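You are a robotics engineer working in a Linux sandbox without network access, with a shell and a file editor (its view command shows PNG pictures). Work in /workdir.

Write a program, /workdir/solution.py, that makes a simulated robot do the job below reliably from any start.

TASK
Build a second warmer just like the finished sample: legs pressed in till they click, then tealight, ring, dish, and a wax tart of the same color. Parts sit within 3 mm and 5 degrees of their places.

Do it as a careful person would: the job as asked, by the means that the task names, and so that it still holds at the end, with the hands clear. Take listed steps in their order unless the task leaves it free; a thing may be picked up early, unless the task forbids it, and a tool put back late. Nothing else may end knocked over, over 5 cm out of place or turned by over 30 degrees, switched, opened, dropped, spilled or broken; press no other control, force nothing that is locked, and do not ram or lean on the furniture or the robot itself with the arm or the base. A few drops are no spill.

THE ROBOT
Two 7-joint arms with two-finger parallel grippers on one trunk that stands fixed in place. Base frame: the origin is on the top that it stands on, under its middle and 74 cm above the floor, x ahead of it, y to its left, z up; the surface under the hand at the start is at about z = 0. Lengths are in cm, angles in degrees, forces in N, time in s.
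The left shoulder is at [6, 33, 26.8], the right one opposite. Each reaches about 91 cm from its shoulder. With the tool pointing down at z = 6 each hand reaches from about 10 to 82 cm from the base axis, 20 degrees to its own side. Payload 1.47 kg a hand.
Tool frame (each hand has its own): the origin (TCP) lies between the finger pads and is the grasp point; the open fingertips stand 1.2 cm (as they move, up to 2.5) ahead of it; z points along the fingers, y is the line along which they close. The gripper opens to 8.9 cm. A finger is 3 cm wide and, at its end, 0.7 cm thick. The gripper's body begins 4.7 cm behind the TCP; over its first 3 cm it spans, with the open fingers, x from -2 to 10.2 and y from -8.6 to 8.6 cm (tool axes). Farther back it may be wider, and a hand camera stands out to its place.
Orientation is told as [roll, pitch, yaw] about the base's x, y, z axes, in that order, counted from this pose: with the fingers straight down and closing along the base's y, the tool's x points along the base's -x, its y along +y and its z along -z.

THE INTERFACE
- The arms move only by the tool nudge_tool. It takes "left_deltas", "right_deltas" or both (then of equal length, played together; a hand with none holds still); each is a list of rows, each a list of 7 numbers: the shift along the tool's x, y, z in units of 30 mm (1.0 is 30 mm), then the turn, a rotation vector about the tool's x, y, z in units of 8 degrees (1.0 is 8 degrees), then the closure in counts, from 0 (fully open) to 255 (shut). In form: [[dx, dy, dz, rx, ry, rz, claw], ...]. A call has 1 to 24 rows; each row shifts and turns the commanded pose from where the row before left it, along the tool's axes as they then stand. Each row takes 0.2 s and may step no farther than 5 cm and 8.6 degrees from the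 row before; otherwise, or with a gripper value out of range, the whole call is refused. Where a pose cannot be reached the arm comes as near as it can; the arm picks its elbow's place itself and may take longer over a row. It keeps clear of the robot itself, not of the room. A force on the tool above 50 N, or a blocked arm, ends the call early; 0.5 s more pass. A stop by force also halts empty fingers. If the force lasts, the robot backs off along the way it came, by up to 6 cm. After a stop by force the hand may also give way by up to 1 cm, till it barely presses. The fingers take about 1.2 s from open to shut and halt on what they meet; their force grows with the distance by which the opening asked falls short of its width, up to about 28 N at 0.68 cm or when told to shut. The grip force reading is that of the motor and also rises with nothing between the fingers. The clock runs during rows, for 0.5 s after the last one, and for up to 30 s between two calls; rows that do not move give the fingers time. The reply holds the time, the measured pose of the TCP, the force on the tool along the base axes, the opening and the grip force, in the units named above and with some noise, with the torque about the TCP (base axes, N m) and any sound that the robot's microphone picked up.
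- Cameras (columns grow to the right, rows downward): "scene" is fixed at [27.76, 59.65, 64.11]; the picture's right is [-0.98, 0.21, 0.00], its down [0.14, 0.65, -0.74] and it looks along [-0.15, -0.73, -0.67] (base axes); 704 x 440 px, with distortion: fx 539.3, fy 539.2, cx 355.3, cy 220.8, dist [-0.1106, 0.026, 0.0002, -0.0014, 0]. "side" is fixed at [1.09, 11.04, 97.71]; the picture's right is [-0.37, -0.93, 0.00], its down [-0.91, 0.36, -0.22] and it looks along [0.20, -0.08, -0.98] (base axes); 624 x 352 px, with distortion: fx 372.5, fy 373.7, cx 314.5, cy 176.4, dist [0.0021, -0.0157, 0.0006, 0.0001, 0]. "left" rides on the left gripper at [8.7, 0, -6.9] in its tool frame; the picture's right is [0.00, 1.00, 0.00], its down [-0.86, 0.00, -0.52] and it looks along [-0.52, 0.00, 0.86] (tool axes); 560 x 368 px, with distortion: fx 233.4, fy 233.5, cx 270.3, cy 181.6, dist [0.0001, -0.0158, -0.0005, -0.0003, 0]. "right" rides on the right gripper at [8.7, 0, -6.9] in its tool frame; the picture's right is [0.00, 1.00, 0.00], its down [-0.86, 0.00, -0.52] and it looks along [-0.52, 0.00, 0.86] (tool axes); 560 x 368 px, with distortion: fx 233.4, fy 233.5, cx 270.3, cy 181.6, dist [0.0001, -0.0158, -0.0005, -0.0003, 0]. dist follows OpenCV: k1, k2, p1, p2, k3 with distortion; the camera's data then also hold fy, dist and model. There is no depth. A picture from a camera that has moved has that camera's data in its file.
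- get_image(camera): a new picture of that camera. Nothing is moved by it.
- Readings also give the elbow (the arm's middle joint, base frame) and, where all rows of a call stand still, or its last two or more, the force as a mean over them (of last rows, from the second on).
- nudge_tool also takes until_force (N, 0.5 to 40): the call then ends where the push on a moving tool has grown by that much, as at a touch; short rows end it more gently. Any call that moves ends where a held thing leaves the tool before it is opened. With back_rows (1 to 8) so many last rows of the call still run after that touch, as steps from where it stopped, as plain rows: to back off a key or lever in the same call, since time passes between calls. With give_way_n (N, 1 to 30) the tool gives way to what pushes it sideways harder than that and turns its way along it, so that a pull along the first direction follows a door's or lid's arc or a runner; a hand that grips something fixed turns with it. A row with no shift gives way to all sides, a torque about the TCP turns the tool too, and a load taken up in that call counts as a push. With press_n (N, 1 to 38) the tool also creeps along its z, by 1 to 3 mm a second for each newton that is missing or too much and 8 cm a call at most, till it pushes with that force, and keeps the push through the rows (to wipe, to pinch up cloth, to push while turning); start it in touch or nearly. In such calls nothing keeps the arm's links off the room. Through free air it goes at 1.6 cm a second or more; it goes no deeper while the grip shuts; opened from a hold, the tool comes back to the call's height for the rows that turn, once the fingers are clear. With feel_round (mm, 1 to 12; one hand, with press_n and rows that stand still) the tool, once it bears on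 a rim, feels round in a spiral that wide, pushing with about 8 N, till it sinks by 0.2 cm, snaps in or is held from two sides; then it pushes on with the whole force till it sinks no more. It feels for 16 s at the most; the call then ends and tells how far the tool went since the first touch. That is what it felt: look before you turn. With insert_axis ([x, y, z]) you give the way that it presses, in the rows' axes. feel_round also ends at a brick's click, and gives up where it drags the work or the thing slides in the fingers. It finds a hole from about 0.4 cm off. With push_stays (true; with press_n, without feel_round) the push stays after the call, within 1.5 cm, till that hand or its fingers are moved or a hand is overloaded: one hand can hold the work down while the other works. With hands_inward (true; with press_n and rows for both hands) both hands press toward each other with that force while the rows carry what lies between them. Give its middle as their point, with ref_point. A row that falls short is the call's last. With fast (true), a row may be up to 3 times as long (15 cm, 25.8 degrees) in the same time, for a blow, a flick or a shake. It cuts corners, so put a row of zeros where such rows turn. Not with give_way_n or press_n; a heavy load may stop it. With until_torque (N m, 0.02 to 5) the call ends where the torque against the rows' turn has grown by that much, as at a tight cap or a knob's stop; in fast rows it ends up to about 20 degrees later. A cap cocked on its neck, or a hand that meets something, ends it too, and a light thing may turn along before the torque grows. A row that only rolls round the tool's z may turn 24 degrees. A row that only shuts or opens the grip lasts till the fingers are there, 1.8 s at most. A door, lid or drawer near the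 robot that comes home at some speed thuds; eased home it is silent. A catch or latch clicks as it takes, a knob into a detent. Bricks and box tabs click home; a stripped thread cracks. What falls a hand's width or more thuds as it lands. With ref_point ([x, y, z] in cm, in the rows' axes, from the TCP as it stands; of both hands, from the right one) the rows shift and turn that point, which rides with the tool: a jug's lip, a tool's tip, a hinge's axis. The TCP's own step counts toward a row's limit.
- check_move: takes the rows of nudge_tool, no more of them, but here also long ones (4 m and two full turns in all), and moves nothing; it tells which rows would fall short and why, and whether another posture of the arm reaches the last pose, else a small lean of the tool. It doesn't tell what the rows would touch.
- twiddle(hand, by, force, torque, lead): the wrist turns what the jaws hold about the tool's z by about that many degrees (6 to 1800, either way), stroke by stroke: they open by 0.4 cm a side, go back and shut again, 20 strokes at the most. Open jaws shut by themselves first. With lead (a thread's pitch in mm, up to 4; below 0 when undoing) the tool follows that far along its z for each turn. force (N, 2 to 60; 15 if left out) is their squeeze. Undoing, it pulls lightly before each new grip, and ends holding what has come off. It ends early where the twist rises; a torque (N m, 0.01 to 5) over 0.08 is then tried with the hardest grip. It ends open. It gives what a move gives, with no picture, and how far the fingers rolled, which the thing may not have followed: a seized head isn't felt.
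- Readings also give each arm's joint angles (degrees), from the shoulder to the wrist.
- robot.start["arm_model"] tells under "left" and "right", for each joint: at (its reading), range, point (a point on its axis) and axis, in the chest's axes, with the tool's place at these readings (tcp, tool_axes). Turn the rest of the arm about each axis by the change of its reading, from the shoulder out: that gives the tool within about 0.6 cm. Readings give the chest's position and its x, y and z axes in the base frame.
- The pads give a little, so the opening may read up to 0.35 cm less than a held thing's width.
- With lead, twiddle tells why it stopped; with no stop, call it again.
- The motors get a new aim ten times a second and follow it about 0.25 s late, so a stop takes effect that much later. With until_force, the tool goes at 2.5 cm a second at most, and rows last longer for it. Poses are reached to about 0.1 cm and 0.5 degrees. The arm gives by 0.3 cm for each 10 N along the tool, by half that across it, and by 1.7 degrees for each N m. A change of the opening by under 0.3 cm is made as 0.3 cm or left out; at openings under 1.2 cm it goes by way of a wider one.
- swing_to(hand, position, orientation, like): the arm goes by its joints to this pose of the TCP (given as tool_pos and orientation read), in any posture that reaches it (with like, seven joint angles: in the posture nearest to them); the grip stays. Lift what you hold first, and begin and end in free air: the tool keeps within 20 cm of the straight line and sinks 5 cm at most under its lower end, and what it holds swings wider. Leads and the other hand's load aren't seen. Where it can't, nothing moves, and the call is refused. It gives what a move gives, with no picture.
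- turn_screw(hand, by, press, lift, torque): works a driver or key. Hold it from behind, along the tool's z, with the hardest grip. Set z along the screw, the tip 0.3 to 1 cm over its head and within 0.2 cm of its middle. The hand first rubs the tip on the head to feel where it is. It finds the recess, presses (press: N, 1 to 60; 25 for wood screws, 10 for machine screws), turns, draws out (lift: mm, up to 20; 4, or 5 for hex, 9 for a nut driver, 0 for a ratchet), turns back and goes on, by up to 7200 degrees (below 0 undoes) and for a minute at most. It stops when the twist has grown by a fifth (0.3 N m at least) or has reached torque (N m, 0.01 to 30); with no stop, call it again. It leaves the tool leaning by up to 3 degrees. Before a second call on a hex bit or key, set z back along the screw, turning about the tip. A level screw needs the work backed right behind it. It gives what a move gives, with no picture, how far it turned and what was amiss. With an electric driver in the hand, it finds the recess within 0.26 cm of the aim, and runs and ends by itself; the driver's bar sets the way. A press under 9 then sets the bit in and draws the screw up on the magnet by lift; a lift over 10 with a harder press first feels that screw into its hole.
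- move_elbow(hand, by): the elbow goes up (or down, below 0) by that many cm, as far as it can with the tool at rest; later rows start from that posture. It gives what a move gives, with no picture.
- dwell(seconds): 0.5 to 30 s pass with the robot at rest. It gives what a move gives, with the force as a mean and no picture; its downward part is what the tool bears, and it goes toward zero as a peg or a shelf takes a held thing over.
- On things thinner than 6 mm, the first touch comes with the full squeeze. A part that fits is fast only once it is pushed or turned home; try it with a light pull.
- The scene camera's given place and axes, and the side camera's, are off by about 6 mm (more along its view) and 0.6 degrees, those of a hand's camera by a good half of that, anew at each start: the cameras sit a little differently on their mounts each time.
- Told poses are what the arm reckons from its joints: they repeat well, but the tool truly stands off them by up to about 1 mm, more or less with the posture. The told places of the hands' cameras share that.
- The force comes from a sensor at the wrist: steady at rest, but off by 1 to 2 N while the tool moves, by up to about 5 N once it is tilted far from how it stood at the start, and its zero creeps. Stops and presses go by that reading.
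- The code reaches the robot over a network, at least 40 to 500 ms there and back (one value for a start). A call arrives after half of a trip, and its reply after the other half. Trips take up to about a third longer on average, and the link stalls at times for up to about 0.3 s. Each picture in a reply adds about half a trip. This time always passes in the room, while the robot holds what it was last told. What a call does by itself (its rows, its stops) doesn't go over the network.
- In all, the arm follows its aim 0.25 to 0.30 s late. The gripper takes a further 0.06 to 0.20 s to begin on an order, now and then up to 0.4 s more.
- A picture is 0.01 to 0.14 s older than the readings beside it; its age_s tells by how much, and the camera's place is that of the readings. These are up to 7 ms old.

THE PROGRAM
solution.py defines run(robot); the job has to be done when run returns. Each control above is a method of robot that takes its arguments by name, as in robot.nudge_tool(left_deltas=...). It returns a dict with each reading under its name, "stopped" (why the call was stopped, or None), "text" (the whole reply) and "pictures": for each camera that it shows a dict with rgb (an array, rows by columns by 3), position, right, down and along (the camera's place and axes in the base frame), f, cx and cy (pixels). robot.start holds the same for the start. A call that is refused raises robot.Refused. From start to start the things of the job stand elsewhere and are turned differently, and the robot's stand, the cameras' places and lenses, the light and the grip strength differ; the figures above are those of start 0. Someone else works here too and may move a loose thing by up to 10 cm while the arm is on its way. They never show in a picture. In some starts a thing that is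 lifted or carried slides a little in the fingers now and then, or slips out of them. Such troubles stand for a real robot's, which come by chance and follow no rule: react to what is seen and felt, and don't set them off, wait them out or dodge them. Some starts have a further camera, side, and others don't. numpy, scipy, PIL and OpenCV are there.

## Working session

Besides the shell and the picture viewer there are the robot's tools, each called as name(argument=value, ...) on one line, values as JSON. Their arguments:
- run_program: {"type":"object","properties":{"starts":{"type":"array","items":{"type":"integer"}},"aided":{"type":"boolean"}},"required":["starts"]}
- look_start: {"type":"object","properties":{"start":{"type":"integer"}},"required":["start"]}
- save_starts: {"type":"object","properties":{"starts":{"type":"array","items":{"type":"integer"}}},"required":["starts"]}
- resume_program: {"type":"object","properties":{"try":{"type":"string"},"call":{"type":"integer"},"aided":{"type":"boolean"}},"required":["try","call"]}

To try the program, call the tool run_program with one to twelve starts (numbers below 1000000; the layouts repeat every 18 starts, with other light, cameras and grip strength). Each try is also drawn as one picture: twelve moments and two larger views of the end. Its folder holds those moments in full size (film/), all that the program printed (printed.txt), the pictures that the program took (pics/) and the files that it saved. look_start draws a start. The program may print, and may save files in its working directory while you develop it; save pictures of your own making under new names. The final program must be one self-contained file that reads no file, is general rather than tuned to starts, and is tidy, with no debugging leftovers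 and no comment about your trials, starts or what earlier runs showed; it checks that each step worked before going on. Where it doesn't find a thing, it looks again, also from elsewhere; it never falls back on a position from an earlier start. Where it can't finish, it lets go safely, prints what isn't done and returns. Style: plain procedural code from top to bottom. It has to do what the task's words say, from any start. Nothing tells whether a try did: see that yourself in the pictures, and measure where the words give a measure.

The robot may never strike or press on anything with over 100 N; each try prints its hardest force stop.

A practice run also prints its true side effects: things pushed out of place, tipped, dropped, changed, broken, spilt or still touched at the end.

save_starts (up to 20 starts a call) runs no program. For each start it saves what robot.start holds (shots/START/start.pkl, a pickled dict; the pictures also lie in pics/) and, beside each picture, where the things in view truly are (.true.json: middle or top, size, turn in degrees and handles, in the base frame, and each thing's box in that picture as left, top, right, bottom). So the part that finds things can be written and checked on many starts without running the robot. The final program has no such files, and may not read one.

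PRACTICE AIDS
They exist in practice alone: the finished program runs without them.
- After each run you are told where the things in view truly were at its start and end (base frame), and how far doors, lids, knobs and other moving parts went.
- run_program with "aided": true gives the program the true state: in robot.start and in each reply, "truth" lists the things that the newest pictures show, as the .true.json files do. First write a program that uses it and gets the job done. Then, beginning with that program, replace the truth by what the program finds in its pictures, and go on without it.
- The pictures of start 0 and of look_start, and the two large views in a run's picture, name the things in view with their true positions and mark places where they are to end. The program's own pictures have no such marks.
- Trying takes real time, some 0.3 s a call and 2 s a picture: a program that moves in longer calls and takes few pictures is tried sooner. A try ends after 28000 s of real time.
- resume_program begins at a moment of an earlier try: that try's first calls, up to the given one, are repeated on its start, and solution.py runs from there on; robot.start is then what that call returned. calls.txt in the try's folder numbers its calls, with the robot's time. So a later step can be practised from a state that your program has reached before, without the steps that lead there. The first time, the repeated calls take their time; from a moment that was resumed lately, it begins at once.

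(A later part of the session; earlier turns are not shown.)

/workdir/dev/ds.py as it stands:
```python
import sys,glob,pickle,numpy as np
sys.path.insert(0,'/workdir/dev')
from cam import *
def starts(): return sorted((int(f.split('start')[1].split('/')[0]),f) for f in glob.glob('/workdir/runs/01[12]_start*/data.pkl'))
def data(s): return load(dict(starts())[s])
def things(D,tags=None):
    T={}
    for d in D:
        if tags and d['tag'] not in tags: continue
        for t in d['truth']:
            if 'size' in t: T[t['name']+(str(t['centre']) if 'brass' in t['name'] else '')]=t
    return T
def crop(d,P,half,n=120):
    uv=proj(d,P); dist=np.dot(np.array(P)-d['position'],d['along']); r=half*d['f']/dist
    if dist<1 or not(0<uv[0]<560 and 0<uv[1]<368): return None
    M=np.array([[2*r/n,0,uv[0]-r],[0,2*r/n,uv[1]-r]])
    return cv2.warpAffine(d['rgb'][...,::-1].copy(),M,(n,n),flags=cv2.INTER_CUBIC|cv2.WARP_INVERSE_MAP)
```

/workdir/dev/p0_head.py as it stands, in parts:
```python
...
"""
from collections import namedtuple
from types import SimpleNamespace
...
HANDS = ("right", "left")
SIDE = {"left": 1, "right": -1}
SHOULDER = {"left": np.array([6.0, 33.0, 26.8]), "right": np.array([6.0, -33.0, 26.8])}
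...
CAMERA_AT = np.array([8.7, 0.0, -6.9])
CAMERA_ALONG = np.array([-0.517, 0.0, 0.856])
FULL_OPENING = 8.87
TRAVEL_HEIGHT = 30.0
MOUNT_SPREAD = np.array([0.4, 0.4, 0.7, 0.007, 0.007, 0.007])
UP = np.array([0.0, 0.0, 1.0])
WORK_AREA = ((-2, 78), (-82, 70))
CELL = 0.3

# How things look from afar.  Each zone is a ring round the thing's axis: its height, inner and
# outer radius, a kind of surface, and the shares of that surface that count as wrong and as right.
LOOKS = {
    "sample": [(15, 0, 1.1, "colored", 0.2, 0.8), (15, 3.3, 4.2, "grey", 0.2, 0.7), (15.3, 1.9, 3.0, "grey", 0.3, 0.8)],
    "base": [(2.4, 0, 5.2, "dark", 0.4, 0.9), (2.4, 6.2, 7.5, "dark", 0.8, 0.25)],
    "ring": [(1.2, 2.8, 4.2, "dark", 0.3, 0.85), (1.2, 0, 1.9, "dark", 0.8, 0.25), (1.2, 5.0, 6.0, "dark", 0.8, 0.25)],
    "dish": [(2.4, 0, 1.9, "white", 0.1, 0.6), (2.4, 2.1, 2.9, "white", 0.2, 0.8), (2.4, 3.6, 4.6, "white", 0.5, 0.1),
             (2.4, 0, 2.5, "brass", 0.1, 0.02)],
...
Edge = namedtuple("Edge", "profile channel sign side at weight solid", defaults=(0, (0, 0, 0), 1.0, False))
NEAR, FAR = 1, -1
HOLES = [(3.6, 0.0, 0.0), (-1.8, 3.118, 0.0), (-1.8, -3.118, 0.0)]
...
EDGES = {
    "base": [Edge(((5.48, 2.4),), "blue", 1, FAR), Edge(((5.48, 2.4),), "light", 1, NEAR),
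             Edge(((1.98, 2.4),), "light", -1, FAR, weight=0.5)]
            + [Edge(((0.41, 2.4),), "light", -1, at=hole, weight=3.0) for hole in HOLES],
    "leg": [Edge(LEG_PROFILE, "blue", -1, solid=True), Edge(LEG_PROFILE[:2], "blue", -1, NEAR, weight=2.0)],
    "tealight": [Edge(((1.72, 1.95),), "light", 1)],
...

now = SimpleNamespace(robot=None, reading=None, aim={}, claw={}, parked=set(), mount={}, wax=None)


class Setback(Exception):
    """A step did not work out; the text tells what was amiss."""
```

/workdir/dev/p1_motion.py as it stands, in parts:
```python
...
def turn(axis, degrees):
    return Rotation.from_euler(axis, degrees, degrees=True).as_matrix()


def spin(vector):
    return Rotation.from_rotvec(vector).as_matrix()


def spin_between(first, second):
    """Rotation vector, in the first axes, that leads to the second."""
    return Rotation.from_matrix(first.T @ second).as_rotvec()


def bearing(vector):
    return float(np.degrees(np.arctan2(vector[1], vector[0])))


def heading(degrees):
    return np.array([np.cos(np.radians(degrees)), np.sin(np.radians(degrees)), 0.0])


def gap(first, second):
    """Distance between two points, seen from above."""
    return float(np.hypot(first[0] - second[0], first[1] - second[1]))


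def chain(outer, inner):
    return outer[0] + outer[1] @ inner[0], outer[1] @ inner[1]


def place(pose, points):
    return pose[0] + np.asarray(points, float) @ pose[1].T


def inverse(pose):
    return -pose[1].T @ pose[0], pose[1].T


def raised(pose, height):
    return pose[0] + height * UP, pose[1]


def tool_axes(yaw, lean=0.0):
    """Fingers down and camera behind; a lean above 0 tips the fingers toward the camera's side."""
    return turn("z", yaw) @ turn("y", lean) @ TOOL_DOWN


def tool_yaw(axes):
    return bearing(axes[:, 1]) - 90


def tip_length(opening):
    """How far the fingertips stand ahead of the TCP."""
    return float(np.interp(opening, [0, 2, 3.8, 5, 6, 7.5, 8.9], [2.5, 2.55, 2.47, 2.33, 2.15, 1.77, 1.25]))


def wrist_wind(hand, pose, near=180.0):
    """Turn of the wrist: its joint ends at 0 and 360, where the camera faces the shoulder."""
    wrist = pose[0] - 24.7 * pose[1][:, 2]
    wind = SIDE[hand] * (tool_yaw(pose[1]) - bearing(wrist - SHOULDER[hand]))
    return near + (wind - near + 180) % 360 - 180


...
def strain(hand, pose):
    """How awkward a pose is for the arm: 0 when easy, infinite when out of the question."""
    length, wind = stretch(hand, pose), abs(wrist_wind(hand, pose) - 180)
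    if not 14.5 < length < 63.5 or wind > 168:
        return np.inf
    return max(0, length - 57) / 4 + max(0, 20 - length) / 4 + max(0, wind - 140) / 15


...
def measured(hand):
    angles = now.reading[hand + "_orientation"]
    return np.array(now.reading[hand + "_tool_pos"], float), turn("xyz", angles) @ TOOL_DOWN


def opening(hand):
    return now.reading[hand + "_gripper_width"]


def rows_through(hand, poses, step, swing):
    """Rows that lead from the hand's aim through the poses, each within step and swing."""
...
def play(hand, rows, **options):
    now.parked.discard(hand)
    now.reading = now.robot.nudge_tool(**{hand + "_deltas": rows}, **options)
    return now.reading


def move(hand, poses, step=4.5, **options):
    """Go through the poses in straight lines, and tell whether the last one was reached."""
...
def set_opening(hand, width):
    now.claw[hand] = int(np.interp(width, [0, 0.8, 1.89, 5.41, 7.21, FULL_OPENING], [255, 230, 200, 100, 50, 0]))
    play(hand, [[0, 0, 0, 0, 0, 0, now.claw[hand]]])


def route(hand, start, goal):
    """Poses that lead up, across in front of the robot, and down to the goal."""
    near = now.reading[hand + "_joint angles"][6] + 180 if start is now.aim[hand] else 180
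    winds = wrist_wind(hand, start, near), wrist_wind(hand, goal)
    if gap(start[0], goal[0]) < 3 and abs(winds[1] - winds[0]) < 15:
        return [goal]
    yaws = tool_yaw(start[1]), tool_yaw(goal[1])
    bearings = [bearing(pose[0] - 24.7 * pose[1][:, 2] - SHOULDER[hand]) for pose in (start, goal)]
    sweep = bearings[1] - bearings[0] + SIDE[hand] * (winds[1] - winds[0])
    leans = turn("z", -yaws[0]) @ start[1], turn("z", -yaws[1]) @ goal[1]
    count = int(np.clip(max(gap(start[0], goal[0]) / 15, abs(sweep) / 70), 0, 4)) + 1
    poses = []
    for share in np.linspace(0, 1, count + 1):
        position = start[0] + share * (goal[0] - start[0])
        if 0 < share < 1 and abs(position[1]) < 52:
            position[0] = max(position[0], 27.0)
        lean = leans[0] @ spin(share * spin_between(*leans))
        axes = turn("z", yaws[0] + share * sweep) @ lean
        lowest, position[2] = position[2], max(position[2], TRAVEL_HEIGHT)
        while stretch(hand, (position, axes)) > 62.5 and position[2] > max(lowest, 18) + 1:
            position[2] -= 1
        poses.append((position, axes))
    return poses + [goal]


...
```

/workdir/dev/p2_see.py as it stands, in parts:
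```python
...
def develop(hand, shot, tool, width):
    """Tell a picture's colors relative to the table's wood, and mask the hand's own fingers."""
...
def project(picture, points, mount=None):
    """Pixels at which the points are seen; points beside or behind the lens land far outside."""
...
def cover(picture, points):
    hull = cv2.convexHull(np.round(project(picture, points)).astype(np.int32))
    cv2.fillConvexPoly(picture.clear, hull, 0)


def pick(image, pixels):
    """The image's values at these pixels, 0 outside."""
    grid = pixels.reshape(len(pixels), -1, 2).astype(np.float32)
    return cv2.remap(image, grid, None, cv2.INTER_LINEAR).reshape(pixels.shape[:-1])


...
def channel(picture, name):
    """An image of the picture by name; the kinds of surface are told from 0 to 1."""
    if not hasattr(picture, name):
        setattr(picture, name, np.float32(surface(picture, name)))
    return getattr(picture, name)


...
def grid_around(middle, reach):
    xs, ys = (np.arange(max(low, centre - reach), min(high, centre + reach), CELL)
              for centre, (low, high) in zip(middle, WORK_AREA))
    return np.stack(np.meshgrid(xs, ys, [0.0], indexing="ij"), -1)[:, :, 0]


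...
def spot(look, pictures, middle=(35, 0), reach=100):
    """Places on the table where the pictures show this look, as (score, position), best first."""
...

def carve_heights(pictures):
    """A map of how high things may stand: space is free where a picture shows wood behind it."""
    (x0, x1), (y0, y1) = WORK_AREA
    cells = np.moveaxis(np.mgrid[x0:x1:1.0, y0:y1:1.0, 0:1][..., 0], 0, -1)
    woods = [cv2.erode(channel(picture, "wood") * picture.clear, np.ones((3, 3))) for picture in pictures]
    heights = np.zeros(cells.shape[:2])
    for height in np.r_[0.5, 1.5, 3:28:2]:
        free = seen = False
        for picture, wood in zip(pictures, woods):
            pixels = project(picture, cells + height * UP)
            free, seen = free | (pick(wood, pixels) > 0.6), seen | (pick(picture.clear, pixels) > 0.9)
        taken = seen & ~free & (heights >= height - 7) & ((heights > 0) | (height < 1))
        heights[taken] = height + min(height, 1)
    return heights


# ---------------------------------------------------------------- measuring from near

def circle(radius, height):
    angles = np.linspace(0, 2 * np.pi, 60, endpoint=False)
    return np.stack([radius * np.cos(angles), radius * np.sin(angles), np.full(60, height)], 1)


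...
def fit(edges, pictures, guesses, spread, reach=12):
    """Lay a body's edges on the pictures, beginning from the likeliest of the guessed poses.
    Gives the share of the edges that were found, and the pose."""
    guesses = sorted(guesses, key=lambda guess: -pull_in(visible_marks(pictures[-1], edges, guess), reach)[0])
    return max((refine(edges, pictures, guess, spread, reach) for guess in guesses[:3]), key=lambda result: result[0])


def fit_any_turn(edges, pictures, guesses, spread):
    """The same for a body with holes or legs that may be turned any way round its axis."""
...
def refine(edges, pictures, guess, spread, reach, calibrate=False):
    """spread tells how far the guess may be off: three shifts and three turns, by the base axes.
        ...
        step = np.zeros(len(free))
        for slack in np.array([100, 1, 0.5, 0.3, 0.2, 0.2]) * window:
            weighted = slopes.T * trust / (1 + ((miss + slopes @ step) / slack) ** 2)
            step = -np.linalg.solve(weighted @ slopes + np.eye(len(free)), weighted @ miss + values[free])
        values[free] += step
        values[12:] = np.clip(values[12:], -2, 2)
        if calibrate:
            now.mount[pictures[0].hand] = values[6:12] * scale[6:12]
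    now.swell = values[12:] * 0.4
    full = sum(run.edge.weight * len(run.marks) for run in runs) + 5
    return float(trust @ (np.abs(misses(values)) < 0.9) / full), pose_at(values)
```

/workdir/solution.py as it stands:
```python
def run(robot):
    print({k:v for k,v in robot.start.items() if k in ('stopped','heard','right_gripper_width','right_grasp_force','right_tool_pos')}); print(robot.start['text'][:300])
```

View /tmp/c.png

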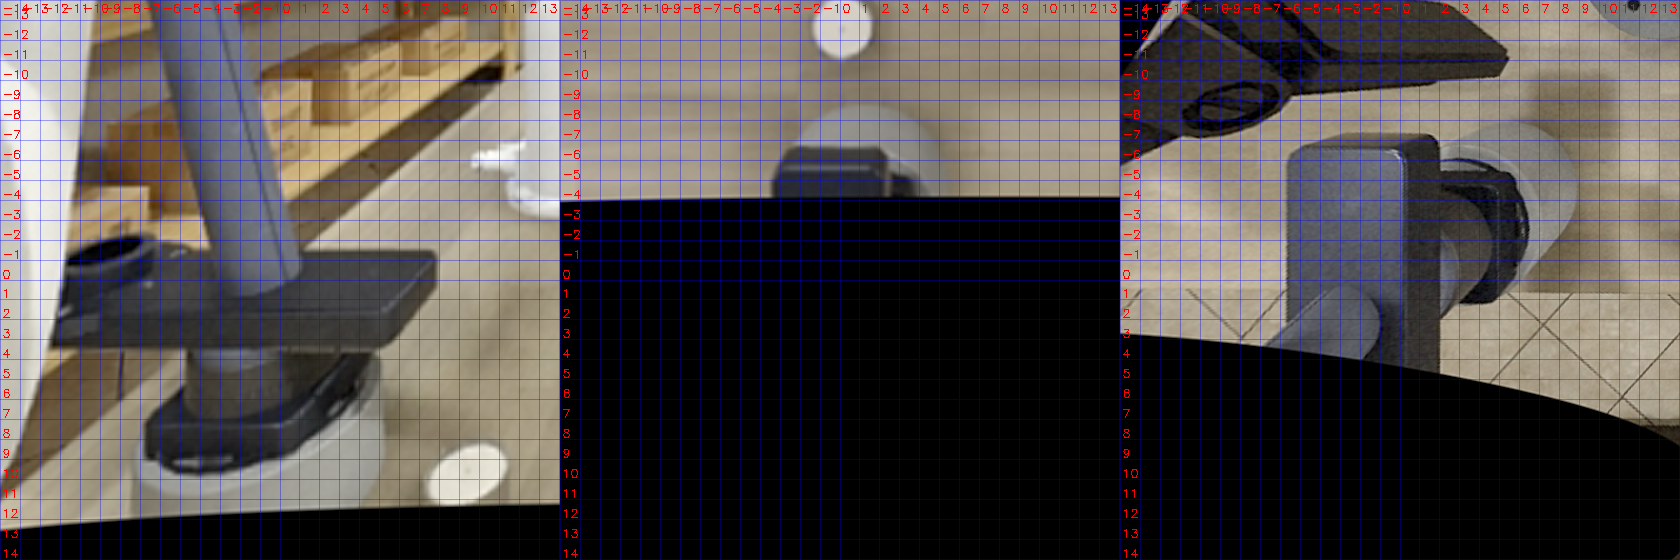

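```bash
cd /workdir; python3 - <<'E'
s=open('dev/p2_see.py').read()
a=s.index('def carve_heights'); b=s.index('# ---------------------------------------------------------------- measuring from near')
s=s[:a]+'''def clutter(pictures, points):
    """For each point just over the table: 1 where no picture shows bare wood behind it."""
    bare, seen = 0.0, 0.0
    for picture in pictures:
        pixels = project(picture, points)
        clear = pick(picture.clear, pixels)
        bare, seen = np.maximum(bare, clear * pick(channel(picture, "wood"), pixels)), np.maximum(seen, clear)
    return (1 - bare) * (0.3 + 0.7 * seen)


def map_bulky_things(pictures, known):
    """For each cell of the table, its distance from big things that are none of the known ones."""
    grid = grid_around((35, 0), 100)
    cores = ndimage.distance_transform_edt(clutter(pictures, grid + 0.5 * UP) > 0.6) * CELL > 3.4
    for position in known:
        cores &= np.linalg.norm(grid[..., :2] - position[:2], axis=-1) > 6.5
    labels, count = ndimage.label(ndimage.distance_transform_edt(~cores) * CELL < 4)
    taken = np.zeros(cores.shape, np.uint8)
    for label in range(1, count + 1):
        cv2.fillConvexPoly(taken, cv2.convexHull(np.int32(np.argwhere(labels == label)[:, ::-1])), 1)
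    return (ndimage.distance_transform_edt(1 - taken) - ndimage.distance_transform_edt(taken)) * CELL


def wax_color(pictures, position):
    """The color of the tart at this position, from where it shows most clearly."""
    points = np.vstack([circle(radius, 0) for radius in (0.3, 0.6, 0.9)]) + position
    colors = []
    for picture in pictures:
        pixels = project(picture, points)
        pixels = pixels[(pick(picture.clear, pixels) > 0.9) & (pick(channel(picture, "vivid"), pixels) > 0.5)]
        if len(pixels) > 100:
            light = pick(picture.light, pixels) + 0.03
            colors.append([np.median(pick(image, pixels) / light) for image in (picture.blue, picture.rose)])
    colors.sort(key=lambda color: -np.hypot(color[0] - 0.2, color[1] - 0.05))
    return np.median(colors[:3], axis=0) if colors else None


'''+s[b:]
s=s.replace("    now.swell = values[12:] * 0.4\n","    now.swell = values[12:] * 0.4  # dev\n")
open('dev/p2_see.py','w').write(s)

s=open('dev/p1_motion.py').read()
a=s.index('def route(hand')
s=s[:a].rstrip()+'\n'
s=s.replace('''    now.reading = now.robot.nudge_tool(**{hand + "_deltas": rows}, **options)
''','''    now.reading = now.robot.nudge_tool(**{hand + "_deltas": rows}, **options)
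    now.clicked = now.clicked or any(sound in str(now.reading.get("heard")) for sound in ("snap", "click"))
''')
open('dev/p1_motion.py','w').write(s)

s=open('dev/p0_head.py').read()
a=s.index('now = SimpleNamespace'); b=s.index('class Setback')
s=s[:a]+'''now = SimpleNamespace()


'''+s[b:]
s=s.replace("TRAVEL_HEIGHT = 30.0\n",'''POLE = np.array([(0, 0, 1, 5.2), (4.6, 1.4, 9, 1.9), (4.6, -1.4, 9, 1.9), (1.5, 0, 8, 3.2)]
                + [(-1.5, 0, height, 2.5) for height in range(10, 60, 3)])
SURVEY_VIEWS = ((34, 8, 0), (36, 40, 150), (34, 24, 210), (30, 50, 270))
''')
s=s.replace('''# How things look from afar.''','''# The parts.  A part's pose is that of the middle of its foot; seat is the foot's height in the
# finished warmer.  The fingers take it depth below its top, open to gape and then reading width.
# From hover above the seat, the camera sees both the held part and the warmer.
Part = namedtuple("Part", "radius height seat depth gape width hover")
PARTS = {
    "leg": Part(0.8, 9.2, 1.7, 4.0, 3.2, 1.2, 3.5),
    "tealight": Part(1.9, 2.1, 1.65, 1.15, 5.4, 3.73, 11.5),
    "ring": Part(4.5, 0.8, 9.6, 0.68, 4.0, 2.45, 9.5),
    "dish": Part(3.0, 2.6, 8.8, 1.0, 7.4, 5.9, 8.5),
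    "tart": Part(1.5, 1.7, 9.3, 0.95, 4.6, 2.95, 7.0),
}
BULK_HEIGHT = 27.0

# How things look from afar.''')
open('dev/p0_head.py','w').write(s)
E
cat > dev/p3_plan.py <<'E'


# ---------------------------------------------------------------- keeping clear

def hand_boxes(width):
    """The hand as boxes in the tool frame: their middles and half sizes."""
    half, tip = width / 2, tip_length(width)
    spans = [(-1.6, 1.6, half, half + 0.8, tip - 1.3, tip), (-1.6, 1.6, half, half + 1.9, tip - 4.6, tip - 1.3),
             (-1.4, 1.4, half, half / 2 + 5.3, -4.7, tip - 4), (-2, 2.9, 0, 5.4, -8, -4.7), (-5.6, 5.5, 0, 5.4, -28, -8),
             (7.4, 11.3, 0, 1.5, -9.5, -6.3), (3, 9, 0, 1.2, -12, -8.5)]
    spans = np.reshape(spans, (-1, 3, 2))
    middles, halves = spans.mean(2), np.diff(spans)[..., 0] / 2
    return np.vstack([middles, middles * [1, -1, 1]]), np.vstack([halves, halves])


def hand_corners(pose, width):
    middles, halves = hand_boxes(width)
    return place(pose, (middles[:, None] + halves[:, None] * (np.indices((2, 2, 2)).reshape(3, -1).T * 2 - 1)).reshape(-1, 3))


def obstacles(without=None):
    """The tall things that are known, as balls (x, y, z, radius), but for those at one position."""
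    def balls(position, levels, size):
        return [(*(position + point), size) for level in levels for point in circle(*level)[::3 if level[0] else 60]]

    things = [(leg, balls(leg * [1, 1, 0], [(0, height) for height in (4, 5.5, 7, 8.5, 9.8)], 0.8)) for leg in now.standing]
    things.append((now.sample, balls(now.sample, [(7.5, 3), (4.6, 6), (3.6, 9), (3.6, 11.5), (3.6, 14.2), (1.5, 14.2)], 1.3)))
    levels = [(4.6, 1.5), (2, 1.5)] + [(3.6, 10), (1.5, 10.5)] * ("ring" in now.placed)
    built = balls(now.base[0], levels, 1.0)
    for hole in now.filled:
        built += balls(place(now.base, HOLES[hole]), [(0, height) for height in (4, 5.5, 7, 8.5, 10.2)], 0.8)
    things.append((now.base[0], built))
    kept = [ball for position, group in things if without is None or gap(position, without) > 2 for ball in group]
    return np.vstack([POLE, np.reshape(kept, (-1, 4))])


def clearance(pose, width, balls):
    middles, halves = hand_boxes(width)
    outside = np.abs(place(inverse(pose), balls[:, :3])[:, None] - middles) - halves
    return (np.linalg.norm(np.maximum(outside, 0), axis=-1).min(1) - balls[:, 3]).min()


def bulk_distance(points):
    cells = (points[:, :2] - np.array(WORK_AREA)[:, 0]) / CELL
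    return ndimage.map_coordinates(now.bulk, cells.T, order=0, mode="nearest")


def hazard(hand, pose, width, balls):
    """The cost of a pose, from its strain and from how near the hand comes to other things."""
    cost = strain(hand, pose)
    if cost == np.inf:
        return cost
    corners, room = hand_corners(pose, width), clearance(pose, width, balls)
    if room < 0.4 or corners[:, 2].min() < 0.05:
        return np.inf
    bulk_room = np.maximum(bulk_distance(corners), corners[:, 2] - BULK_HEIGHT).min()
    return cost + 0.6 * max(0, 2.5 - room) + np.clip(3 - bulk_room, 0, 8)


# ---------------------------------------------------------------- travelling

def route(hand, start, goal):
    """Poses that lead up, across in front of the robot and over everything, and down to the goal."""
    near = now.reading[hand + "_joint angles"][6] + 180 if start is now.aim[hand] else 180
    winds = wrist_wind(hand, start, near), wrist_wind(hand, goal)
    if gap(start[0], goal[0]) < 2 and np.linalg.norm(spin_between(start[1], goal[1])) < 0.15:
        return [goal]
    yaws = tool_yaw(start[1]), tool_yaw(goal[1])
    bearings = [bearing(pose[0] - 24.7 * pose[1][:, 2] - SHOULDER[hand]) for pose in (start, goal)]
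    sweep = bearings[1] - bearings[0] + SIDE[hand] * (winds[1] - winds[0])
    leans = turn("z", -yaws[0]) @ start[1], turn("z", -yaws[1]) @ goal[1]
    count = int(np.clip(max(gap(start[0], goal[0]) / 15, abs(sweep) / 70), 0, 4)) + 1
    shares = np.linspace(0, 1, count + 1)
    positions = start[0] + shares[:, None] * (goal[0] - start[0])
    for position in positions[1:-1]:
        if abs(position[1]) < 52:
            position[0] = max(position[0], 27.0 if abs(position[1]) > 10 else 19.0)

    def pose_at(share):
        position = np.array([np.interp(share, shares, column) for column in positions.T])
        return position, turn("z", yaws[0] + share * sweep) @ leans[0] @ spin(share * spin_between(*leans))

    balls = obstacles()[len(POLE):] if now.base else None
    heights = [max(safe_height(hand, pose_at(np.clip(share + step / count, 0, 1)), balls)
                   for step in np.linspace(-1, 1, 9)) for share in shares]
    return [raised(pose_at(share), max(height - position[2], 0))
            for share, height, position in zip(shares, heights, positions)] + [goal]


def safe_height(hand, pose, balls):
    """How high the TCP has to be here for the hand and its load to pass over things."""
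    if balls is None:
        return 34.0
    points = hand_corners(pose, opening(hand))
    if now.load:
        part = PARTS[now.load.kind]
        rims = [circle(part.radius, height)[::10] for height in (0, part.height)]
        points = np.vstack([points, place(chain(pose, now.load.pose), np.vstack(rims))])
    near = np.linalg.norm(points[:, None, :2] - balls[:, :2], axis=-1) < balls[:, 3] + 5
    tops = np.maximum((near * (balls[:, 2] + balls[:, 3])).max(1), BULK_HEIGHT * (bulk_distance(points) < 3))
    return pose[0][2] + (np.maximum(tops, 3.0 if now.load else 11.0) + 2.0 - points[:, 2]).max()


def in_reach(hand, stops):
    """Ask the robot whether the hand could visit these poses one after the other."""
    make_room(hand)
    poses, start = [], now.aim[hand]
    for stop in stops:
        poses += route(hand, start, stop) if gap(start[0], stop[0]) > 9 or start is now.aim[hand] else [stop]
        start = stop
    try:
        answer = now.robot.check_move(**{hand + "_deltas": rows_through(hand, poses, 200.0, 170.0)})
    except now.robot.Refused:
        return False
    return "fall short" not in answer["text"]


def travel(hand, goal):
    """Go to the goal by the route; its last stretch begins from where the hand truly is."""
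    poses, arrived = route(hand, now.aim[hand], goal), False
    for stage in (poses[:-1], poses[-1:]):
        if stage:
            arrived = move(hand, stage)
            if now.reading["stopped"]:
                raise Setback(f"the {hand} arm was stopped: {now.reading['stopped']}")
    if not arrived and not move(hand, [goal]):
        raise Setback(f"the {hand} arm fell short of its goal")


def park(hand):
    if hand not in now.parked:
        side = SIDE[hand]
        travel(hand, (np.array([20.0, 62.0 * side, 32.0]), tool_axes(230 * side)))
        now.reading = now.robot.move_elbow(hand=hand, by=20)
        now.aim[hand] = measured(hand)
        now.parked.add(hand)


def make_room(hand):
    park("left" if hand == "right" else "right")


def effort(hand, pose):
    """A small cost for getting to a pose, so that near ones and the hand at work come first."""
    wind = wrist_wind(hand, pose)
    if hand in now.parked:
        return 2.5 + abs(wind - 180) / 300
    return abs(wind - wrist_wind(hand, now.aim[hand])) / 400 + abs(wind - 180) / 300


def look_at(target, distance, hands=HANDS, wind=None):
    """Take a picture of the target from about this distance, by wish at a given turn of the wrist."""
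    balls, views = obstacles(), []
    blocking = obstacles(without=target)
    for hand, yaw, lean, farther in product(hands, range(0, 360, 15), (0, 15, 30, -15), (0, 6, 14)):
        axes = tool_axes(yaw, lean)
        pose = target - axes @ (CAMERA_AT + CAMERA_ALONG * (distance + farther)), axes
        cost = hazard(hand, pose, FULL_OPENING, balls)
        if cost < np.inf and clearance(pose, FULL_OPENING, balls) > 1.5:
            sight = np.linspace(target, place(pose, CAMERA_AT), 15)[2:]
            free = (np.linalg.norm(sight[:, None] - blocking[:, :3], axis=-1) - blocking[:, 3]).min()
            cost += abs(lean) / 15 + farther / 5 + max(0, 3 - free)
            views.append((cost + (effort(hand, pose) if wind is None else abs(wrist_wind(hand, pose) - wind) / 30), hand, pose))
    for _, hand, pose in shortlist(views):
        if in_reach(hand, [pose]):
            travel(hand, pose)
            return take_picture(hand)
    raise Setback("no view of the place could be reached")


def shortlist(choices, count=25):
    """The cheapest of each hand's choices (cost, hand, ...), spread out, the better hand's first."""
    choices = sorted((choice for choice in choices if choice[0] < np.inf), key=lambda choice: choice[0])
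    listed = []
    for hand in dict.fromkeys(choice[1] for choice in choices):
        own = [choice for choice in choices if choice[1] == hand]
        listed += (own[:8] + own[8::3])[:count]
    return listed
E
cat > dev/p4_job.py <<'E'


# ---------------------------------------------------------------- finding the things

def survey():
    """Look over the whole table with both hands, and note where each thing seems to be."""
    now.overview = []
    for hand in HANDS:
        make_room(hand)
        for x, y, yaw in SURVEY_VIEWS:
            travel(hand, (np.array([x, y * SIDE[hand], 38.0]), tool_axes(yaw * SIDE[hand], 25)))
            now.overview.append(take_picture(hand))
    samples = [position for _, position in spot("sample", now.overview) if not now.placed or gap(position, now.base[0]) > 9]
    if not samples:
        raise Setback("the sample was not found")
    now.sample = samples[0]
    now.wax = wax_color(now.overview, now.sample + 15 * UP)
    if now.wax is None:
        raise Setback("the color of the sample's tart could not be told")
    now.sightings = {look: [position for _, position in spot(look, now.overview) if is_loose(position, look)][:4]
                     for look in LOOKS if look != "sample"}
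    if not now.sightings["base"] and not now.base:
        raise Setback("the base was not found")
    now.base = now.base or (now.sightings["base"][0], np.eye(3))
    now.standing = [position for score, position in spot("leg", now.overview) if score > 0.3 and is_loose(position, "leg")]
    now.bulk = map_bulky_things(now.overview, [now.sample, now.base[0], *now.sightings["base"][:1]])
    note("survey", now.sample, now.wax, {k: np.round(v[:1], 1).tolist() for k, v in now.sightings.items()}, np.array(now.standing)[:, :2].tolist() if now.standing else [])  # dev


def is_loose(position, look):
    """Whether a thing seen here is on its own, rather than a part of the sample, the robot or the work."""
    in_work = look != "base" and now.filled and gap(position, now.base[0]) < 5
    return gap(position, now.sample) > 6.5 and gap(position, POLE[0]) > 6.5 and not in_work


def moved_edges(edges, offset):
    return [edge._replace(at=tuple(np.add(edge.at, offset))) for edge in edges]


def work_edges():
    """The edges of the warmer as far as it is built, from the bottom up."""
    gone = [HOLES[hole] for hole in now.filled]
    edges = [edge for edge in EDGES["base"] if edge.at not in gone]
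    if "tealight" in now.placed:
        edges = edges[:2] + moved_edges(EDGES["tealight"], PARTS["tealight"].seat * UP)
    for hole in gone:
        edges += moved_edges(EDGES["leg"], hole + PARTS["leg"].seat * UP)
    if "ring" in now.placed:
        edges += [Edge(((4.5, 9.6), (4.5, 10.4)), "blue", 1, FAR, solid=True), Edge(((4.5, 10.4),), "light", 1, NEAR)]
    if "dish" in now.placed:
        edges += moved_edges(EDGES["dish"], PARTS["dish"].seat * UP)
    return edges


def measure_work(picture):
    """Measure the warmer near where it stood before, and tell whether it was there."""
    quality, pose = fit(work_edges(), [picture], [(now.base[0] * [1, 1, 0], now.base[1])], (0.5, 0.5, 0.1, 0, 0, 3))
    note("work", quality, pose[0], bearing(pose[1][:, 0]), truth="base")  # dev
    if quality > 0.5:
        now.base = pose
    return quality > 0.5


def find_work():
    """Find the base, with all that is on it, wherever it stands now."""
    for attempt in range(3):
        for position in [now.base[0]] + now.sightings["base"][:2] * (attempt > 0):
            picture = look_at(position + 3 * UP, 26 + 4 * attempt)
            if measure_work(picture):
                return
            guesses = [place for _, place in spot("base", [picture], position, 14) if is_loose(place, "base")][:2]
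            for guess in guesses:
                quality, pose = fit_any_turn(work_edges(), [picture], [(guess, np.eye(3))], (1, 1, 0.3, 0, 0, 10))
                note("find work", quality, pose[0], bearing(pose[1][:, 0]), truth="base")  # dev
                if quality > 0.55:
                    now.base = pose
                    return
        survey()
    raise Setback("the base was not found")


def calibrate(hand):
    """Learn how the camera truly sits on the hand, from the base seen at four turns of the wrist."""
    for _ in range(3):
        pictures = []
        for wind, distance in ((50, 17), (135, 24), (225, 17), (310, 24)):
            try:
                pictures.append(look_at(now.base[0] + 2.4 * UP, distance, [hand], wind))
            except Setback:
                break
        if len(pictures) < 4:
            return
        flat = now.base[0] * [1, 1, 0], now.base[1]
        quality, pose = refine(EDGES["base"], pictures, flat, (1, 1, 0, 0, 0, 10), 22, calibrate=True)
        note("calibrate", hand, quality, now.mount[hand], pose[0], truth="base")  # dev
        if quality > 0.75:
            now.base = pose
            now.calibrated.add(hand)
            return
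        now.mount[hand] = np.zeros(6)
        find_work()


def recognize(kind, picture, near):
    """The pose of a loose part in the picture, within reach of a position, or None."""
    spots = [(score - gap(position, near) / 40, position) for score, position in spot(kind, [picture], near, 13)
             if is_loose(position, kind)]
    for _, position in sorted(spots, key=lambda entry: -entry[0])[:3]:
        if kind == "ring":
            guesses = [(position + height * UP, np.eye(3)) for height in (0, 1)]
            guesses += [(position + 0.6 * UP, spin(0.15 * heading(way))) for way in range(0, 360, 45)]
            quality, pose = fit_any_turn(EDGES[kind], [picture], guesses, (1, 1, 0.6, 5, 5, 10))
        else:
            guess = position + (1.3 if kind == "leg" else 0) * UP, np.eye(3)
            quality, pose = fit(EDGES[kind], [picture], [guess], (1, 1, 0, 0, 0, 0))
        note("recognize", kind, quality, pose[0], truth=kind)  # dev
        if quality > 0.5:
            return pose
    return None


def find_part(kind):
    """Look at a loose part from near; where it is gone, look again from farther, then everywhere."""
    for attempt in range(3):
        for position in now.sightings[kind][:1 + attempt]:
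            for distance in (22, 34):
                picture = look_at(position + PARTS[kind].height / 2 * UP, distance)
                pose = recognize(kind, picture, position)
                if pose and kind == "leg" and all(gap(leg, pose[0]) > 1.8 for leg in now.standing):
                    break
                if pose:
                    now.sightings[kind] = [pose[0]] + [other for other in now.sightings[kind] if gap(other, pose[0]) > 2.5]
                    return pose, picture
        survey()
    raise Setback(f"the {kind} was not found")


# ---------------------------------------------------------------- choosing grips

def held_pose(kind, lean, side=1):
    """Where an upright part is to sit in the tool frame.  Its x axis points to the camera's side."""
    part, axes = PARTS[kind], tool_axes(180, lean)
    height = max(part.height - part.depth, 0.12 + 1.6 * abs(np.sin(np.radians(lean))))
    tips = np.array([0.0, 0.0, height])
    if kind == "ring":
        return chain(inverse((tips + [0, 3.25 * side, 0] - tip_length(part.width) * axes[:, 2], axes)), (0 * UP, turn("z", 30 * side + 60 + 60 * (side < 0) * 0)))
    if kind == "leg":
        tips[0] = 1.5 * np.sin(np.radians(lean))
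    else:
        tips[0] = 0.6 * np.sign(lean) if lean else 0.45 * (kind != "tart")
    return inverse((tips - tip_length(part.width) * axes[:, 2], axes))


def grips(kind, pose):
    """The ways to take a part that lies at this pose, as (cost, held pose, tool pose)."""
    leans = {"leg": (0, 15, -15, 30, -30), "ring": (0,)}.get(kind, (0, 15, -15, 30, -30, 42))
    for lean, side in product(leans, (1, -1) if kind == "ring" else (1,)):
        held = held_pose(kind, lean, side)
        for angle in range(0, 360, 120 if kind == "ring" else 15):
            yield abs(lean) / 8, held, chain((pose[0], pose[1] @ turn("z", angle)), inverse(held))


def seats(kind, held):
    """The ways to put a part that is held like this in its place, as (cost, hole, turn on the base)."""
    lean = np.degrees(np.arccos(np.clip(-held[1][2, 2], -1, 1)))
    if kind == "leg":
        return [(0, hole, angle) for hole in range(3) if hole not in now.filled for angle in range(0, 360, 15)]
    if lean > (20 if kind == "dish" else 8):
        return []
    if kind == "tart":
        return [(0, None, angle) for angle in range(0, 360, 15)]
    return [(0, None, angle) for angle in (0, 120, 240)] + [(2, None, angle) for angle in (60, 180, 300)] * (kind == "dish")


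def seat_pose(kind, hole, angle):
    offset = PARTS[kind].seat * UP + (0 if hole is None else HOLES[hole])
    return chain(now.base, (offset, turn("z", angle)))


def backed(pose, distance):
    return pose[0] - distance * pose[1][:, 2], pose[1]


def seat_choices(hand, kind, held):
    """The seats that this hand might reach, as (cost, hand, hole, turn, tool pose)."""
    part, choices = PARTS[kind], []
    balls = obstacles(None if kind == "leg" else now.base[0])
    for cost, hole, angle in seats(kind, held):
        tool = chain(seat_pose(kind, hole, angle), inverse(held))
        cost += hazard(hand, tool, part.width + 1.5, balls) + strain(hand, raised(tool, part.hover))
        choices.append((cost + abs(wrist_wind(hand, tool) - 180) / 200, hand, hole, angle, tool))
    return choices


def spare_places(hand, kind, held):
    """Bare places where this hand could set the part down for a better grip, like seat_choices."""
    balls, choices = obstacles(), []
    takers = [other for other in HANDS if other in now.calibrated
              and shortlist(seat_choices(other, kind, held_pose(kind, 0)))]
    for x, y in product(range(22, 52, 4), range(-44, 45, 4)):
        position = np.array([x, y, 0.0])
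        rings = np.vstack([circle(radius, 0.5)[::3] for radius in np.arange(1, PARTS[kind].radius + 4)]) + position
        if clutter(now.overview, rings).max() > 0.5 or gap(position, now.base[0]) < 12:
            continue
        ease = min([strain(other, (position + 4 * UP, tool_axes(180))) for other in takers] + [np.inf])
        for angle in range(0, 360, 45):
            tool = chain((position, turn("z", angle)), inverse(held))
            cost = ease + hazard(hand, tool, PARTS[kind].gape, balls) + gap(position, now.base[0]) / 30
            choices.append((cost + abs(wrist_wind(hand, tool) - 180) / 200, hand, None, angle, tool))
    return choices


def grip_choices(kind, pose, picture):
    """The grips that a hand might reach, as (cost, hand, held pose, tool pose)."""
    part, balls, choices = PARTS[kind], obstacles(without=pose[0]), []
    for cost, held, tool in grips(kind, pose):
        tips = place(tool, [(x, side * (part.gape / 2 + y), tip_length(part.gape))
                            for x in np.linspace(-1.9, 1.9, 7) for y in (0, 0.5, 1.1) for side in (-1, 1)])
        low = tips[tips[:, 2] < (1.15 if kind == "ring" else 2.7)] * [1, 1, 0] + 0.9 * UP
        if len(low):
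            cost += 8 * clutter([picture] + now.overview, low).sum() / len(tips) * 3
        for hand in HANDS:
            risk = hazard(hand, tool, part.gape, balls) + hazard(hand, backed(tool, 7.5), part.gape, balls) / 2
            choices.append((cost + risk + effort(hand, tool) + 3 * (hand not in now.calibrated), hand, held, tool))
    return choices


def choose_grip(kind, pose, picture):
    """The best grip that is in reach: one that also leads to the seat, else one to set it down from."""
    choices = [choice for choice in grip_choices(kind, pose, picture) if choice[0] < np.inf]
    onward = {}
    for _, hand, held, _ in choices:
        if (hand, id(held)) not in onward:
            onward[hand, id(held)] = shortlist(seat_choices(hand, kind, held), 4) * (hand in now.calibrated)
    ranked = [(cost + (onward[hand, id(held)] or [(7,)])[0][0], hand, held, tool) for cost, hand, held, tool in choices
              if onward[hand, id(held)] or kind != "leg"]
    for _, hand, held, tool in shortlist(ranked, 40):
        if in_reach(hand, [backed(tool, 7.5), tool, raised(tool, 4)]):
            note("grip", kind, hand, "cost", _, "yaw", tool_yaw(tool[1]), "lean", np.degrees(np.arccos(-tool[1][2, 2])), "direct", bool(onward[hand, id(held)]))  # dev
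            return hand, held, tool
    raise Setback(f"no hand can reach the {kind}")


# ---------------------------------------------------------------- handling the parts

def lower(hand, goal, force, slow=0.0):
    """Go to the goal, the last part slowly, but stop at a touch.  Gives the way that is left."""
    way = now.aim[hand][0] - goal[0]
    length = np.linalg.norm(way)
    if length > slow + 0.1:
        move(hand, [(goal[0] + way * slow / length, goal[1])], 0.6, until_force=force)
    if slow and (length <= slow + 0.1 or not now.reading["stopped"]):
        move(hand, [goal], 0.1, until_force=force)
    return float(np.linalg.norm(measured(hand)[0] - goal[0]))


def pick_up(kind):
    """Take the part from wherever it lies, and lift it clear."""
    part = PARTS[kind]
    pose, picture = find_part(kind)
    hand, held, tool = choose_grip(kind, pose, picture)
    set_opening(hand, part.gape)
    travel(hand, backed(tool, 7.5))
    pose = chain(tool, held)
    spread = (0.5, 0.5, 0.15, 2, 2, 3) if kind == "ring" else (0.5, 0.5, 0, 0, 0, 0)
    quality, pose = fit(EDGES[kind], [take_picture(hand)], [pose], spread)
    note("pregrasp", kind, quality, pose[0], truth=kind)  # dev
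    if quality < 0.45:
        raise Setback(f"the {kind} is no longer where it was")
    tool = chain(pose, inverse(held))
    move(hand, [backed(tool, 4.5 if kind == "leg" else 2.5)], 2.0, until_force=6)
    if now.reading["stopped"] or lower(hand, tool, 4, 0.6) > 0.3:
        raise Setback(f"the fingers did not get round the {kind}")
    set_opening(hand, 0)
    if abs(opening(hand) - part.width) > 0.35:
        raise Setback(f"the fingers did not close on the {kind}")
    now.load = SimpleNamespace(kind=kind, hand=hand, pose=chain(inverse(measured(hand)), pose))
    now.standing = [leg for leg in now.standing if kind != "leg" or gap(leg, pose[0]) > 2]
    now.sightings[kind].pop(0)
    move(hand, [raised(now.aim[hand], 3.0)], 1.5)
    check_load()


def check_load():
    if opening(now.load.hand) < PARTS[now.load.kind].width - 0.6:
        raise Setback(f"the {now.load.kind} slipped out of the fingers")


def measure_load(picture):
    """See how the part sits in the fingers by now, and blank it out of the picture."""
    load, part = now.load, PARTS[now.load.kind]
    expected = chain(picture.tool, load.pose)
    guesses = [raised(expected, -slide) for slide in (0, 0.4, 0.8)]
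    spread = {"leg": (0.2, 0.2, 0.3, 1, 1, 0), "ring": (0.3, 0.3, 0.3, 3, 3, 4)}.get(load.kind, (0.12, 0.12, 0.4, 0, 0, 0))
    quality, pose = fit(EDGES[load.kind], [picture], guesses, spread, 4)
    note("load", load.kind, quality, pose[0] - expected[0], np.degrees(spin_between(expected[1], pose[1])), "in tool", chain(inverse(picture.tool), pose)[0], pose[0], truth=load.kind)  # dev
    if quality > 0.4:
        load.pose = chain(inverse(picture.tool), pose)
    cover(picture, place(pose, np.vstack([circle(part.radius + 0.2, height) for height in (0, part.height)])))


def carry_to(choices):
    """Carry the load to just over the best of these places that is in reach."""
    hover = PARTS[now.load.kind].hover
    for _, hand, hole, angle, tool in shortlist(choices):
        if in_reach(hand, [raised(tool, hover), tool]):
            travel(hand, raised(tool, hover))
            check_load()
            return hole, angle, tool
    return None


def line_up(hole, angle):
    """Bring the load exactly over its seat, and give the tool's pose for the seated part."""
    hand, kind = now.load.hand, now.load.kind
    for _ in range(3):
        picture = take_picture(hand)
        measure_load(picture)
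        if not measure_work(picture):
            raise Setback("the warmer is no longer where it was")
        tool = chain(seat_pose(kind, hole, angle), inverse(now.load.pose))
        off = gap(tool[0], picture.tool[0]) + 5 * np.linalg.norm(spin_between(tool[1], picture.tool[1]))
        move(hand, [raised(tool, PARTS[kind].hover)])
        check_load()
        if off < 0.6:
            return tool
    raise Setback(f"the {kind} could not be lined up")


def let_go(wider=1.2):
    """Open the fingers a little, and draw the hand up and away."""
    hand, width = now.load.hand, opening(now.load.hand)
    now.load = None
    set_opening(hand, min(width + wider, FULL_OPENING))
    move(hand, [backed(now.aim[hand], 1.5)], 0.5)
    move(hand, [raised(backed(now.aim[hand], 3.5), 4.0)])


def press_leg_in(hole, tool):
    """Feed the leg into its hole and press until it clicks."""
    hand, now.clicked = now.load.hand, False
    for offset in ((0, 0), (0, 0), (0.12, 0), (-0.12, 0), (0, 0.12), (0, -0.12), (0.24, 0), (-0.24, 0)):
        goal = tool[0] + tool[1][:, 1] * offset[1] + np.cross(tool[1][:, 1], UP) * offset[0], tool[1]
        move(hand, [raised(goal, 1.3)], 0.6, until_force=4)
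        left = lower(hand, goal, 3, 1.3)
        note("feed", offset, "left", left, "F", now.reading[hand + "_ft_force"], now.clicked)  # dev
        check_load()
        if left < 0.42 or now.clicked:
            break
        move(hand, [raised(now.aim[hand], 0.8)], 0.4)
    else:
        raise Setback("the leg did not find its hole")
    for _ in range(8):
        if now.clicked:
            break
        play(hand, rows_through(hand, [raised(now.aim[hand], -0.25)], 0.09, 8.0), until_force=25)
        now.aim[hand] = raised(now.aim[hand], -0.25)
        note("press", measured(hand)[0] - goal[0], "F", now.reading[hand + "_ft_force"], now.reading.get("heard"))  # dev
    if not now.clicked:
        raise Setback("the leg did not click")
    now.filled.append(hole)
    move(hand, [raised(now.aim[hand], 0.2)], 0.2)
    let_go(2.0)


def set_on_seat(tool):
    """Lower the load onto its seat until it, or the hand, touches, and let go."""
    hand, kind = now.load.hand, now.load.kind
    lowest = {"tart": 11.3}.get(kind, 0) + tip_length(opening(hand))
    goal = raised(tool, max(-0.15, lowest - tool[0][2]))
    clear = 12.0 - PARTS[kind].seat
    move(hand, [raised(tool, max(clear, 3.0))], 2.0)
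    check_load()
    left = lower(hand, goal, 3, 1.8)
    note("set", kind, "left", left, "above seat", measured(hand)[0][2] - tool[0][2], "F", now.reading[hand + "_ft_force"])  # dev
    if left > 2.0:
        move(hand, [raised(tool, PARTS[kind].hover)], 2.0)
        raise Setback(f"the {kind} did not go down to its seat")
    if now.reading["stopped"]:
        move(hand, [raised(now.aim[hand], 0.05)], 0.1)
    let_go(0.7)


def set_down():
    """Put the load on a bare place of the table."""
    hand, kind, held = now.load.hand, now.load.kind, now.load.pose
    choice = carry_to(spare_places(hand, kind, held))
    if not choice:
        raise Setback(f"there is no place to set the {kind} down")
    tool = choice[2]
    move(hand, [raised(tool, 2.0)], 2.0)
    lower(hand, raised(tool, -0.05), 3, 1.2)
    now.sightings[kind].insert(0, chain(tool, held)[0])
    let_go()


def is_seated(kind):
    """Look whether the part sits level and in the middle of its seat."""
    seat = seat_pose(kind, None, 0)
    pictures = [look_at(seat[0] + PARTS[kind].height * UP, 22)]
    measure_work(pictures[0])
    seat = seat_pose(kind, None, 0)
    quality, pose = fit(EDGES[kind], pictures, [seat], (0.3, 0.3, 0.3, 5, 5, 3 * (kind == "ring")))
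    note("seated", kind, quality, pose[0] - seat[0], np.degrees(spin_between(seat[1], pose[1])), pose[0], truth=kind)  # dev
    return True


def install(kind):
    """Bring one part to its place, trying again after a setback."""
    for _ in range(6):
        try:
            if not now.load:
                pick_up(kind)
            choice = carry_to(seat_choices(now.load.hand, kind, now.load.pose))
            if not choice:
                set_down()
                continue
            tool = line_up(*choice[:2])
            if kind == "leg":
                press_leg_in(choice[0], tool)
                return
            set_on_seat(tool)
            if is_seated(kind):
                now.placed.append(kind)
                return
        except Setback as setback:
            print(f"Trying again: {setback}.")
            recover()
    raise Setback(f"the {kind} could not be put in its place")


def recover():
    """Come to a state from which the next try can begin."""
    for hand in HANDS:
        if hand not in now.parked:
            now.aim[hand] = measured(hand)
            if now.load and opening(hand) < PARTS[now.load.kind].width - 0.6:
                now.load = None
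            if not now.load:
                set_opening(hand, max(opening(hand) + 0.8, 3.2))
            move(hand, [raised(now.aim[hand], 5.0)], 1.5)


def run(robot):
    vars(now).update(robot=robot, reading=robot.start, claw=dict.fromkeys(HANDS, 0), parked=set(), calibrated=set(),
                     mount=dict.fromkeys(HANDS, np.zeros(6)), base=None, filled=[], placed=[], load=None, clicked=False)
    now.aim = {hand: measured(hand) for hand in HANDS}
    try:
        for hand in HANDS:
            move(hand, [raised(now.aim[hand], max(0, 36 - now.aim[hand][0][2]))])
        survey()
        find_work()
        for hand in HANDS[::-1]:
            calibrate(hand)
        for kind in ("leg", "leg", "leg", "tealight", "ring", "dish", "tart"):
            install(kind)
        print("The warmer is built.")
    except Setback as setback:
        print(f"Not finished: {setback}.")
    for hand in HANDS:
        park(hand)
E
cat > dev/p9_dev.py <<'E'


import pickle, time, traceback
_shots=[]; _truth=[None]
_NAME={'base':'warmer base','ring':'warmer ring','dish':'warmer dish','tealight':'tall tealight','tart':'pink wax tart','leg':'brass leg'}
def note(*a,truth=None):
    def f(x):
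        if isinstance(x,(float,np.floating)): return f'{x:.2f}'
        if isinstance(x,np.ndarray): return '['+' '.join(f'{v:.2f}' for v in x.ravel())+']'
        return str(x)
    extra=''
    if truth and _truth[0]:
        ref=[x for x in a if isinstance(x,np.ndarray) and x.shape==(3,)][-1]
        ts=[t for t in _truth[0] if t['name']==_NAME[truth]]
        if ts:
            t=min(ts,key=lambda t:gap(t['centre'],ref)); foot=np.array(t['centre'])-[0,0,t['size'][2]/2]
            extra=f" | err {f(ref-foot)} tilt {t['tilt']} yaw {(t['yaw']+90)%120:.0f}"
    with open('log.txt','a') as o: print(f"{now.reading['t']:.0f} #{len(_shots)-1}",*map(f,a),extra,file=o)
def take_picture(hand):
    r=now.robot.get_image(camera=hand); d=dict(r['pictures'][hand]); d['rgb']=np.array(d['rgb'])
    d.update(hand=hand,tool=measured(hand),opening=opening(hand),truth=r.get('truth'),mount=now.mount[hand].copy(),t=now.reading['t'],base=now.base,filled=list(now.filled),placed=list(now.placed),load=now.load and (now.load.kind,now.load.pose),wax=getattr(now,'wax',None))
    _shots.append(d); _truth[0]=r.get('truth')
    return develop(hand,d,d['tool'],d['opening'])
_run=run; _print=print
def print(*a,**k):
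    if 'file' not in k: note('PRINT',*a)
    _print(*a,**k)
def run(robot):
    try: _run(robot)
    finally:
        with open('data.pkl','wb') as o: pickle.dump(_shots,o)
        note('cpu',time.process_time())
E
cat > dev/build.py <<'E'
import sys,re
parts=['p0_head','p1_motion','p2_see','p3_plan','p4_job']
s=''.join(open(f'/workdir/dev/{n}.py').read() for n in parts)
if 'final' in sys.argv: s=''.join(l for l in s.splitlines(True) if not l.rstrip().endswith('# dev'))
else: s+=open('/workdir/dev/p9_dev.py').read()
compile(s,'solution.py','exec'); open('/workdir/solution.py','w').write(s); print(len(s.splitlines()),'lines')
E
sed -i 's/^from collections import namedtuple/from collections import namedtuple\nfrom itertools import product/' dev/p0_head.py
cat > /tmp/a.py <<'E'
exec(open('dev/lab.py').read())
for k,l,s in (('ring',0,1),('ring',0,-1),('tealight',0,1),('tart',30,1),('tart',-30,1),('leg',0,1),('leg',30,1)):
    h=held_pose(k,l,s); t=inverse(h); print(k,l,s,'part in tool',h[0],'tcp',t[0],'tool x',t[1][:,0],'z',t[1][:,2],'holes',place(h,HOLES)[:,:2].ravel())
E
python3 /tmp/a.py
```

```text
Traceback (most recent call last):
  File "/tmp/a.py", line 1, in <module>
    exec(open('dev/lab.py').read())
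    ~~~~^^^^^^^^^^^^^^^^^^^^^^^^^^^
  File "<string>", line 24, in <module>
  File "<string>", line 7, in reset
AttributeError: 'types.SimpleNamespace' object has no attribute 'mount'
```

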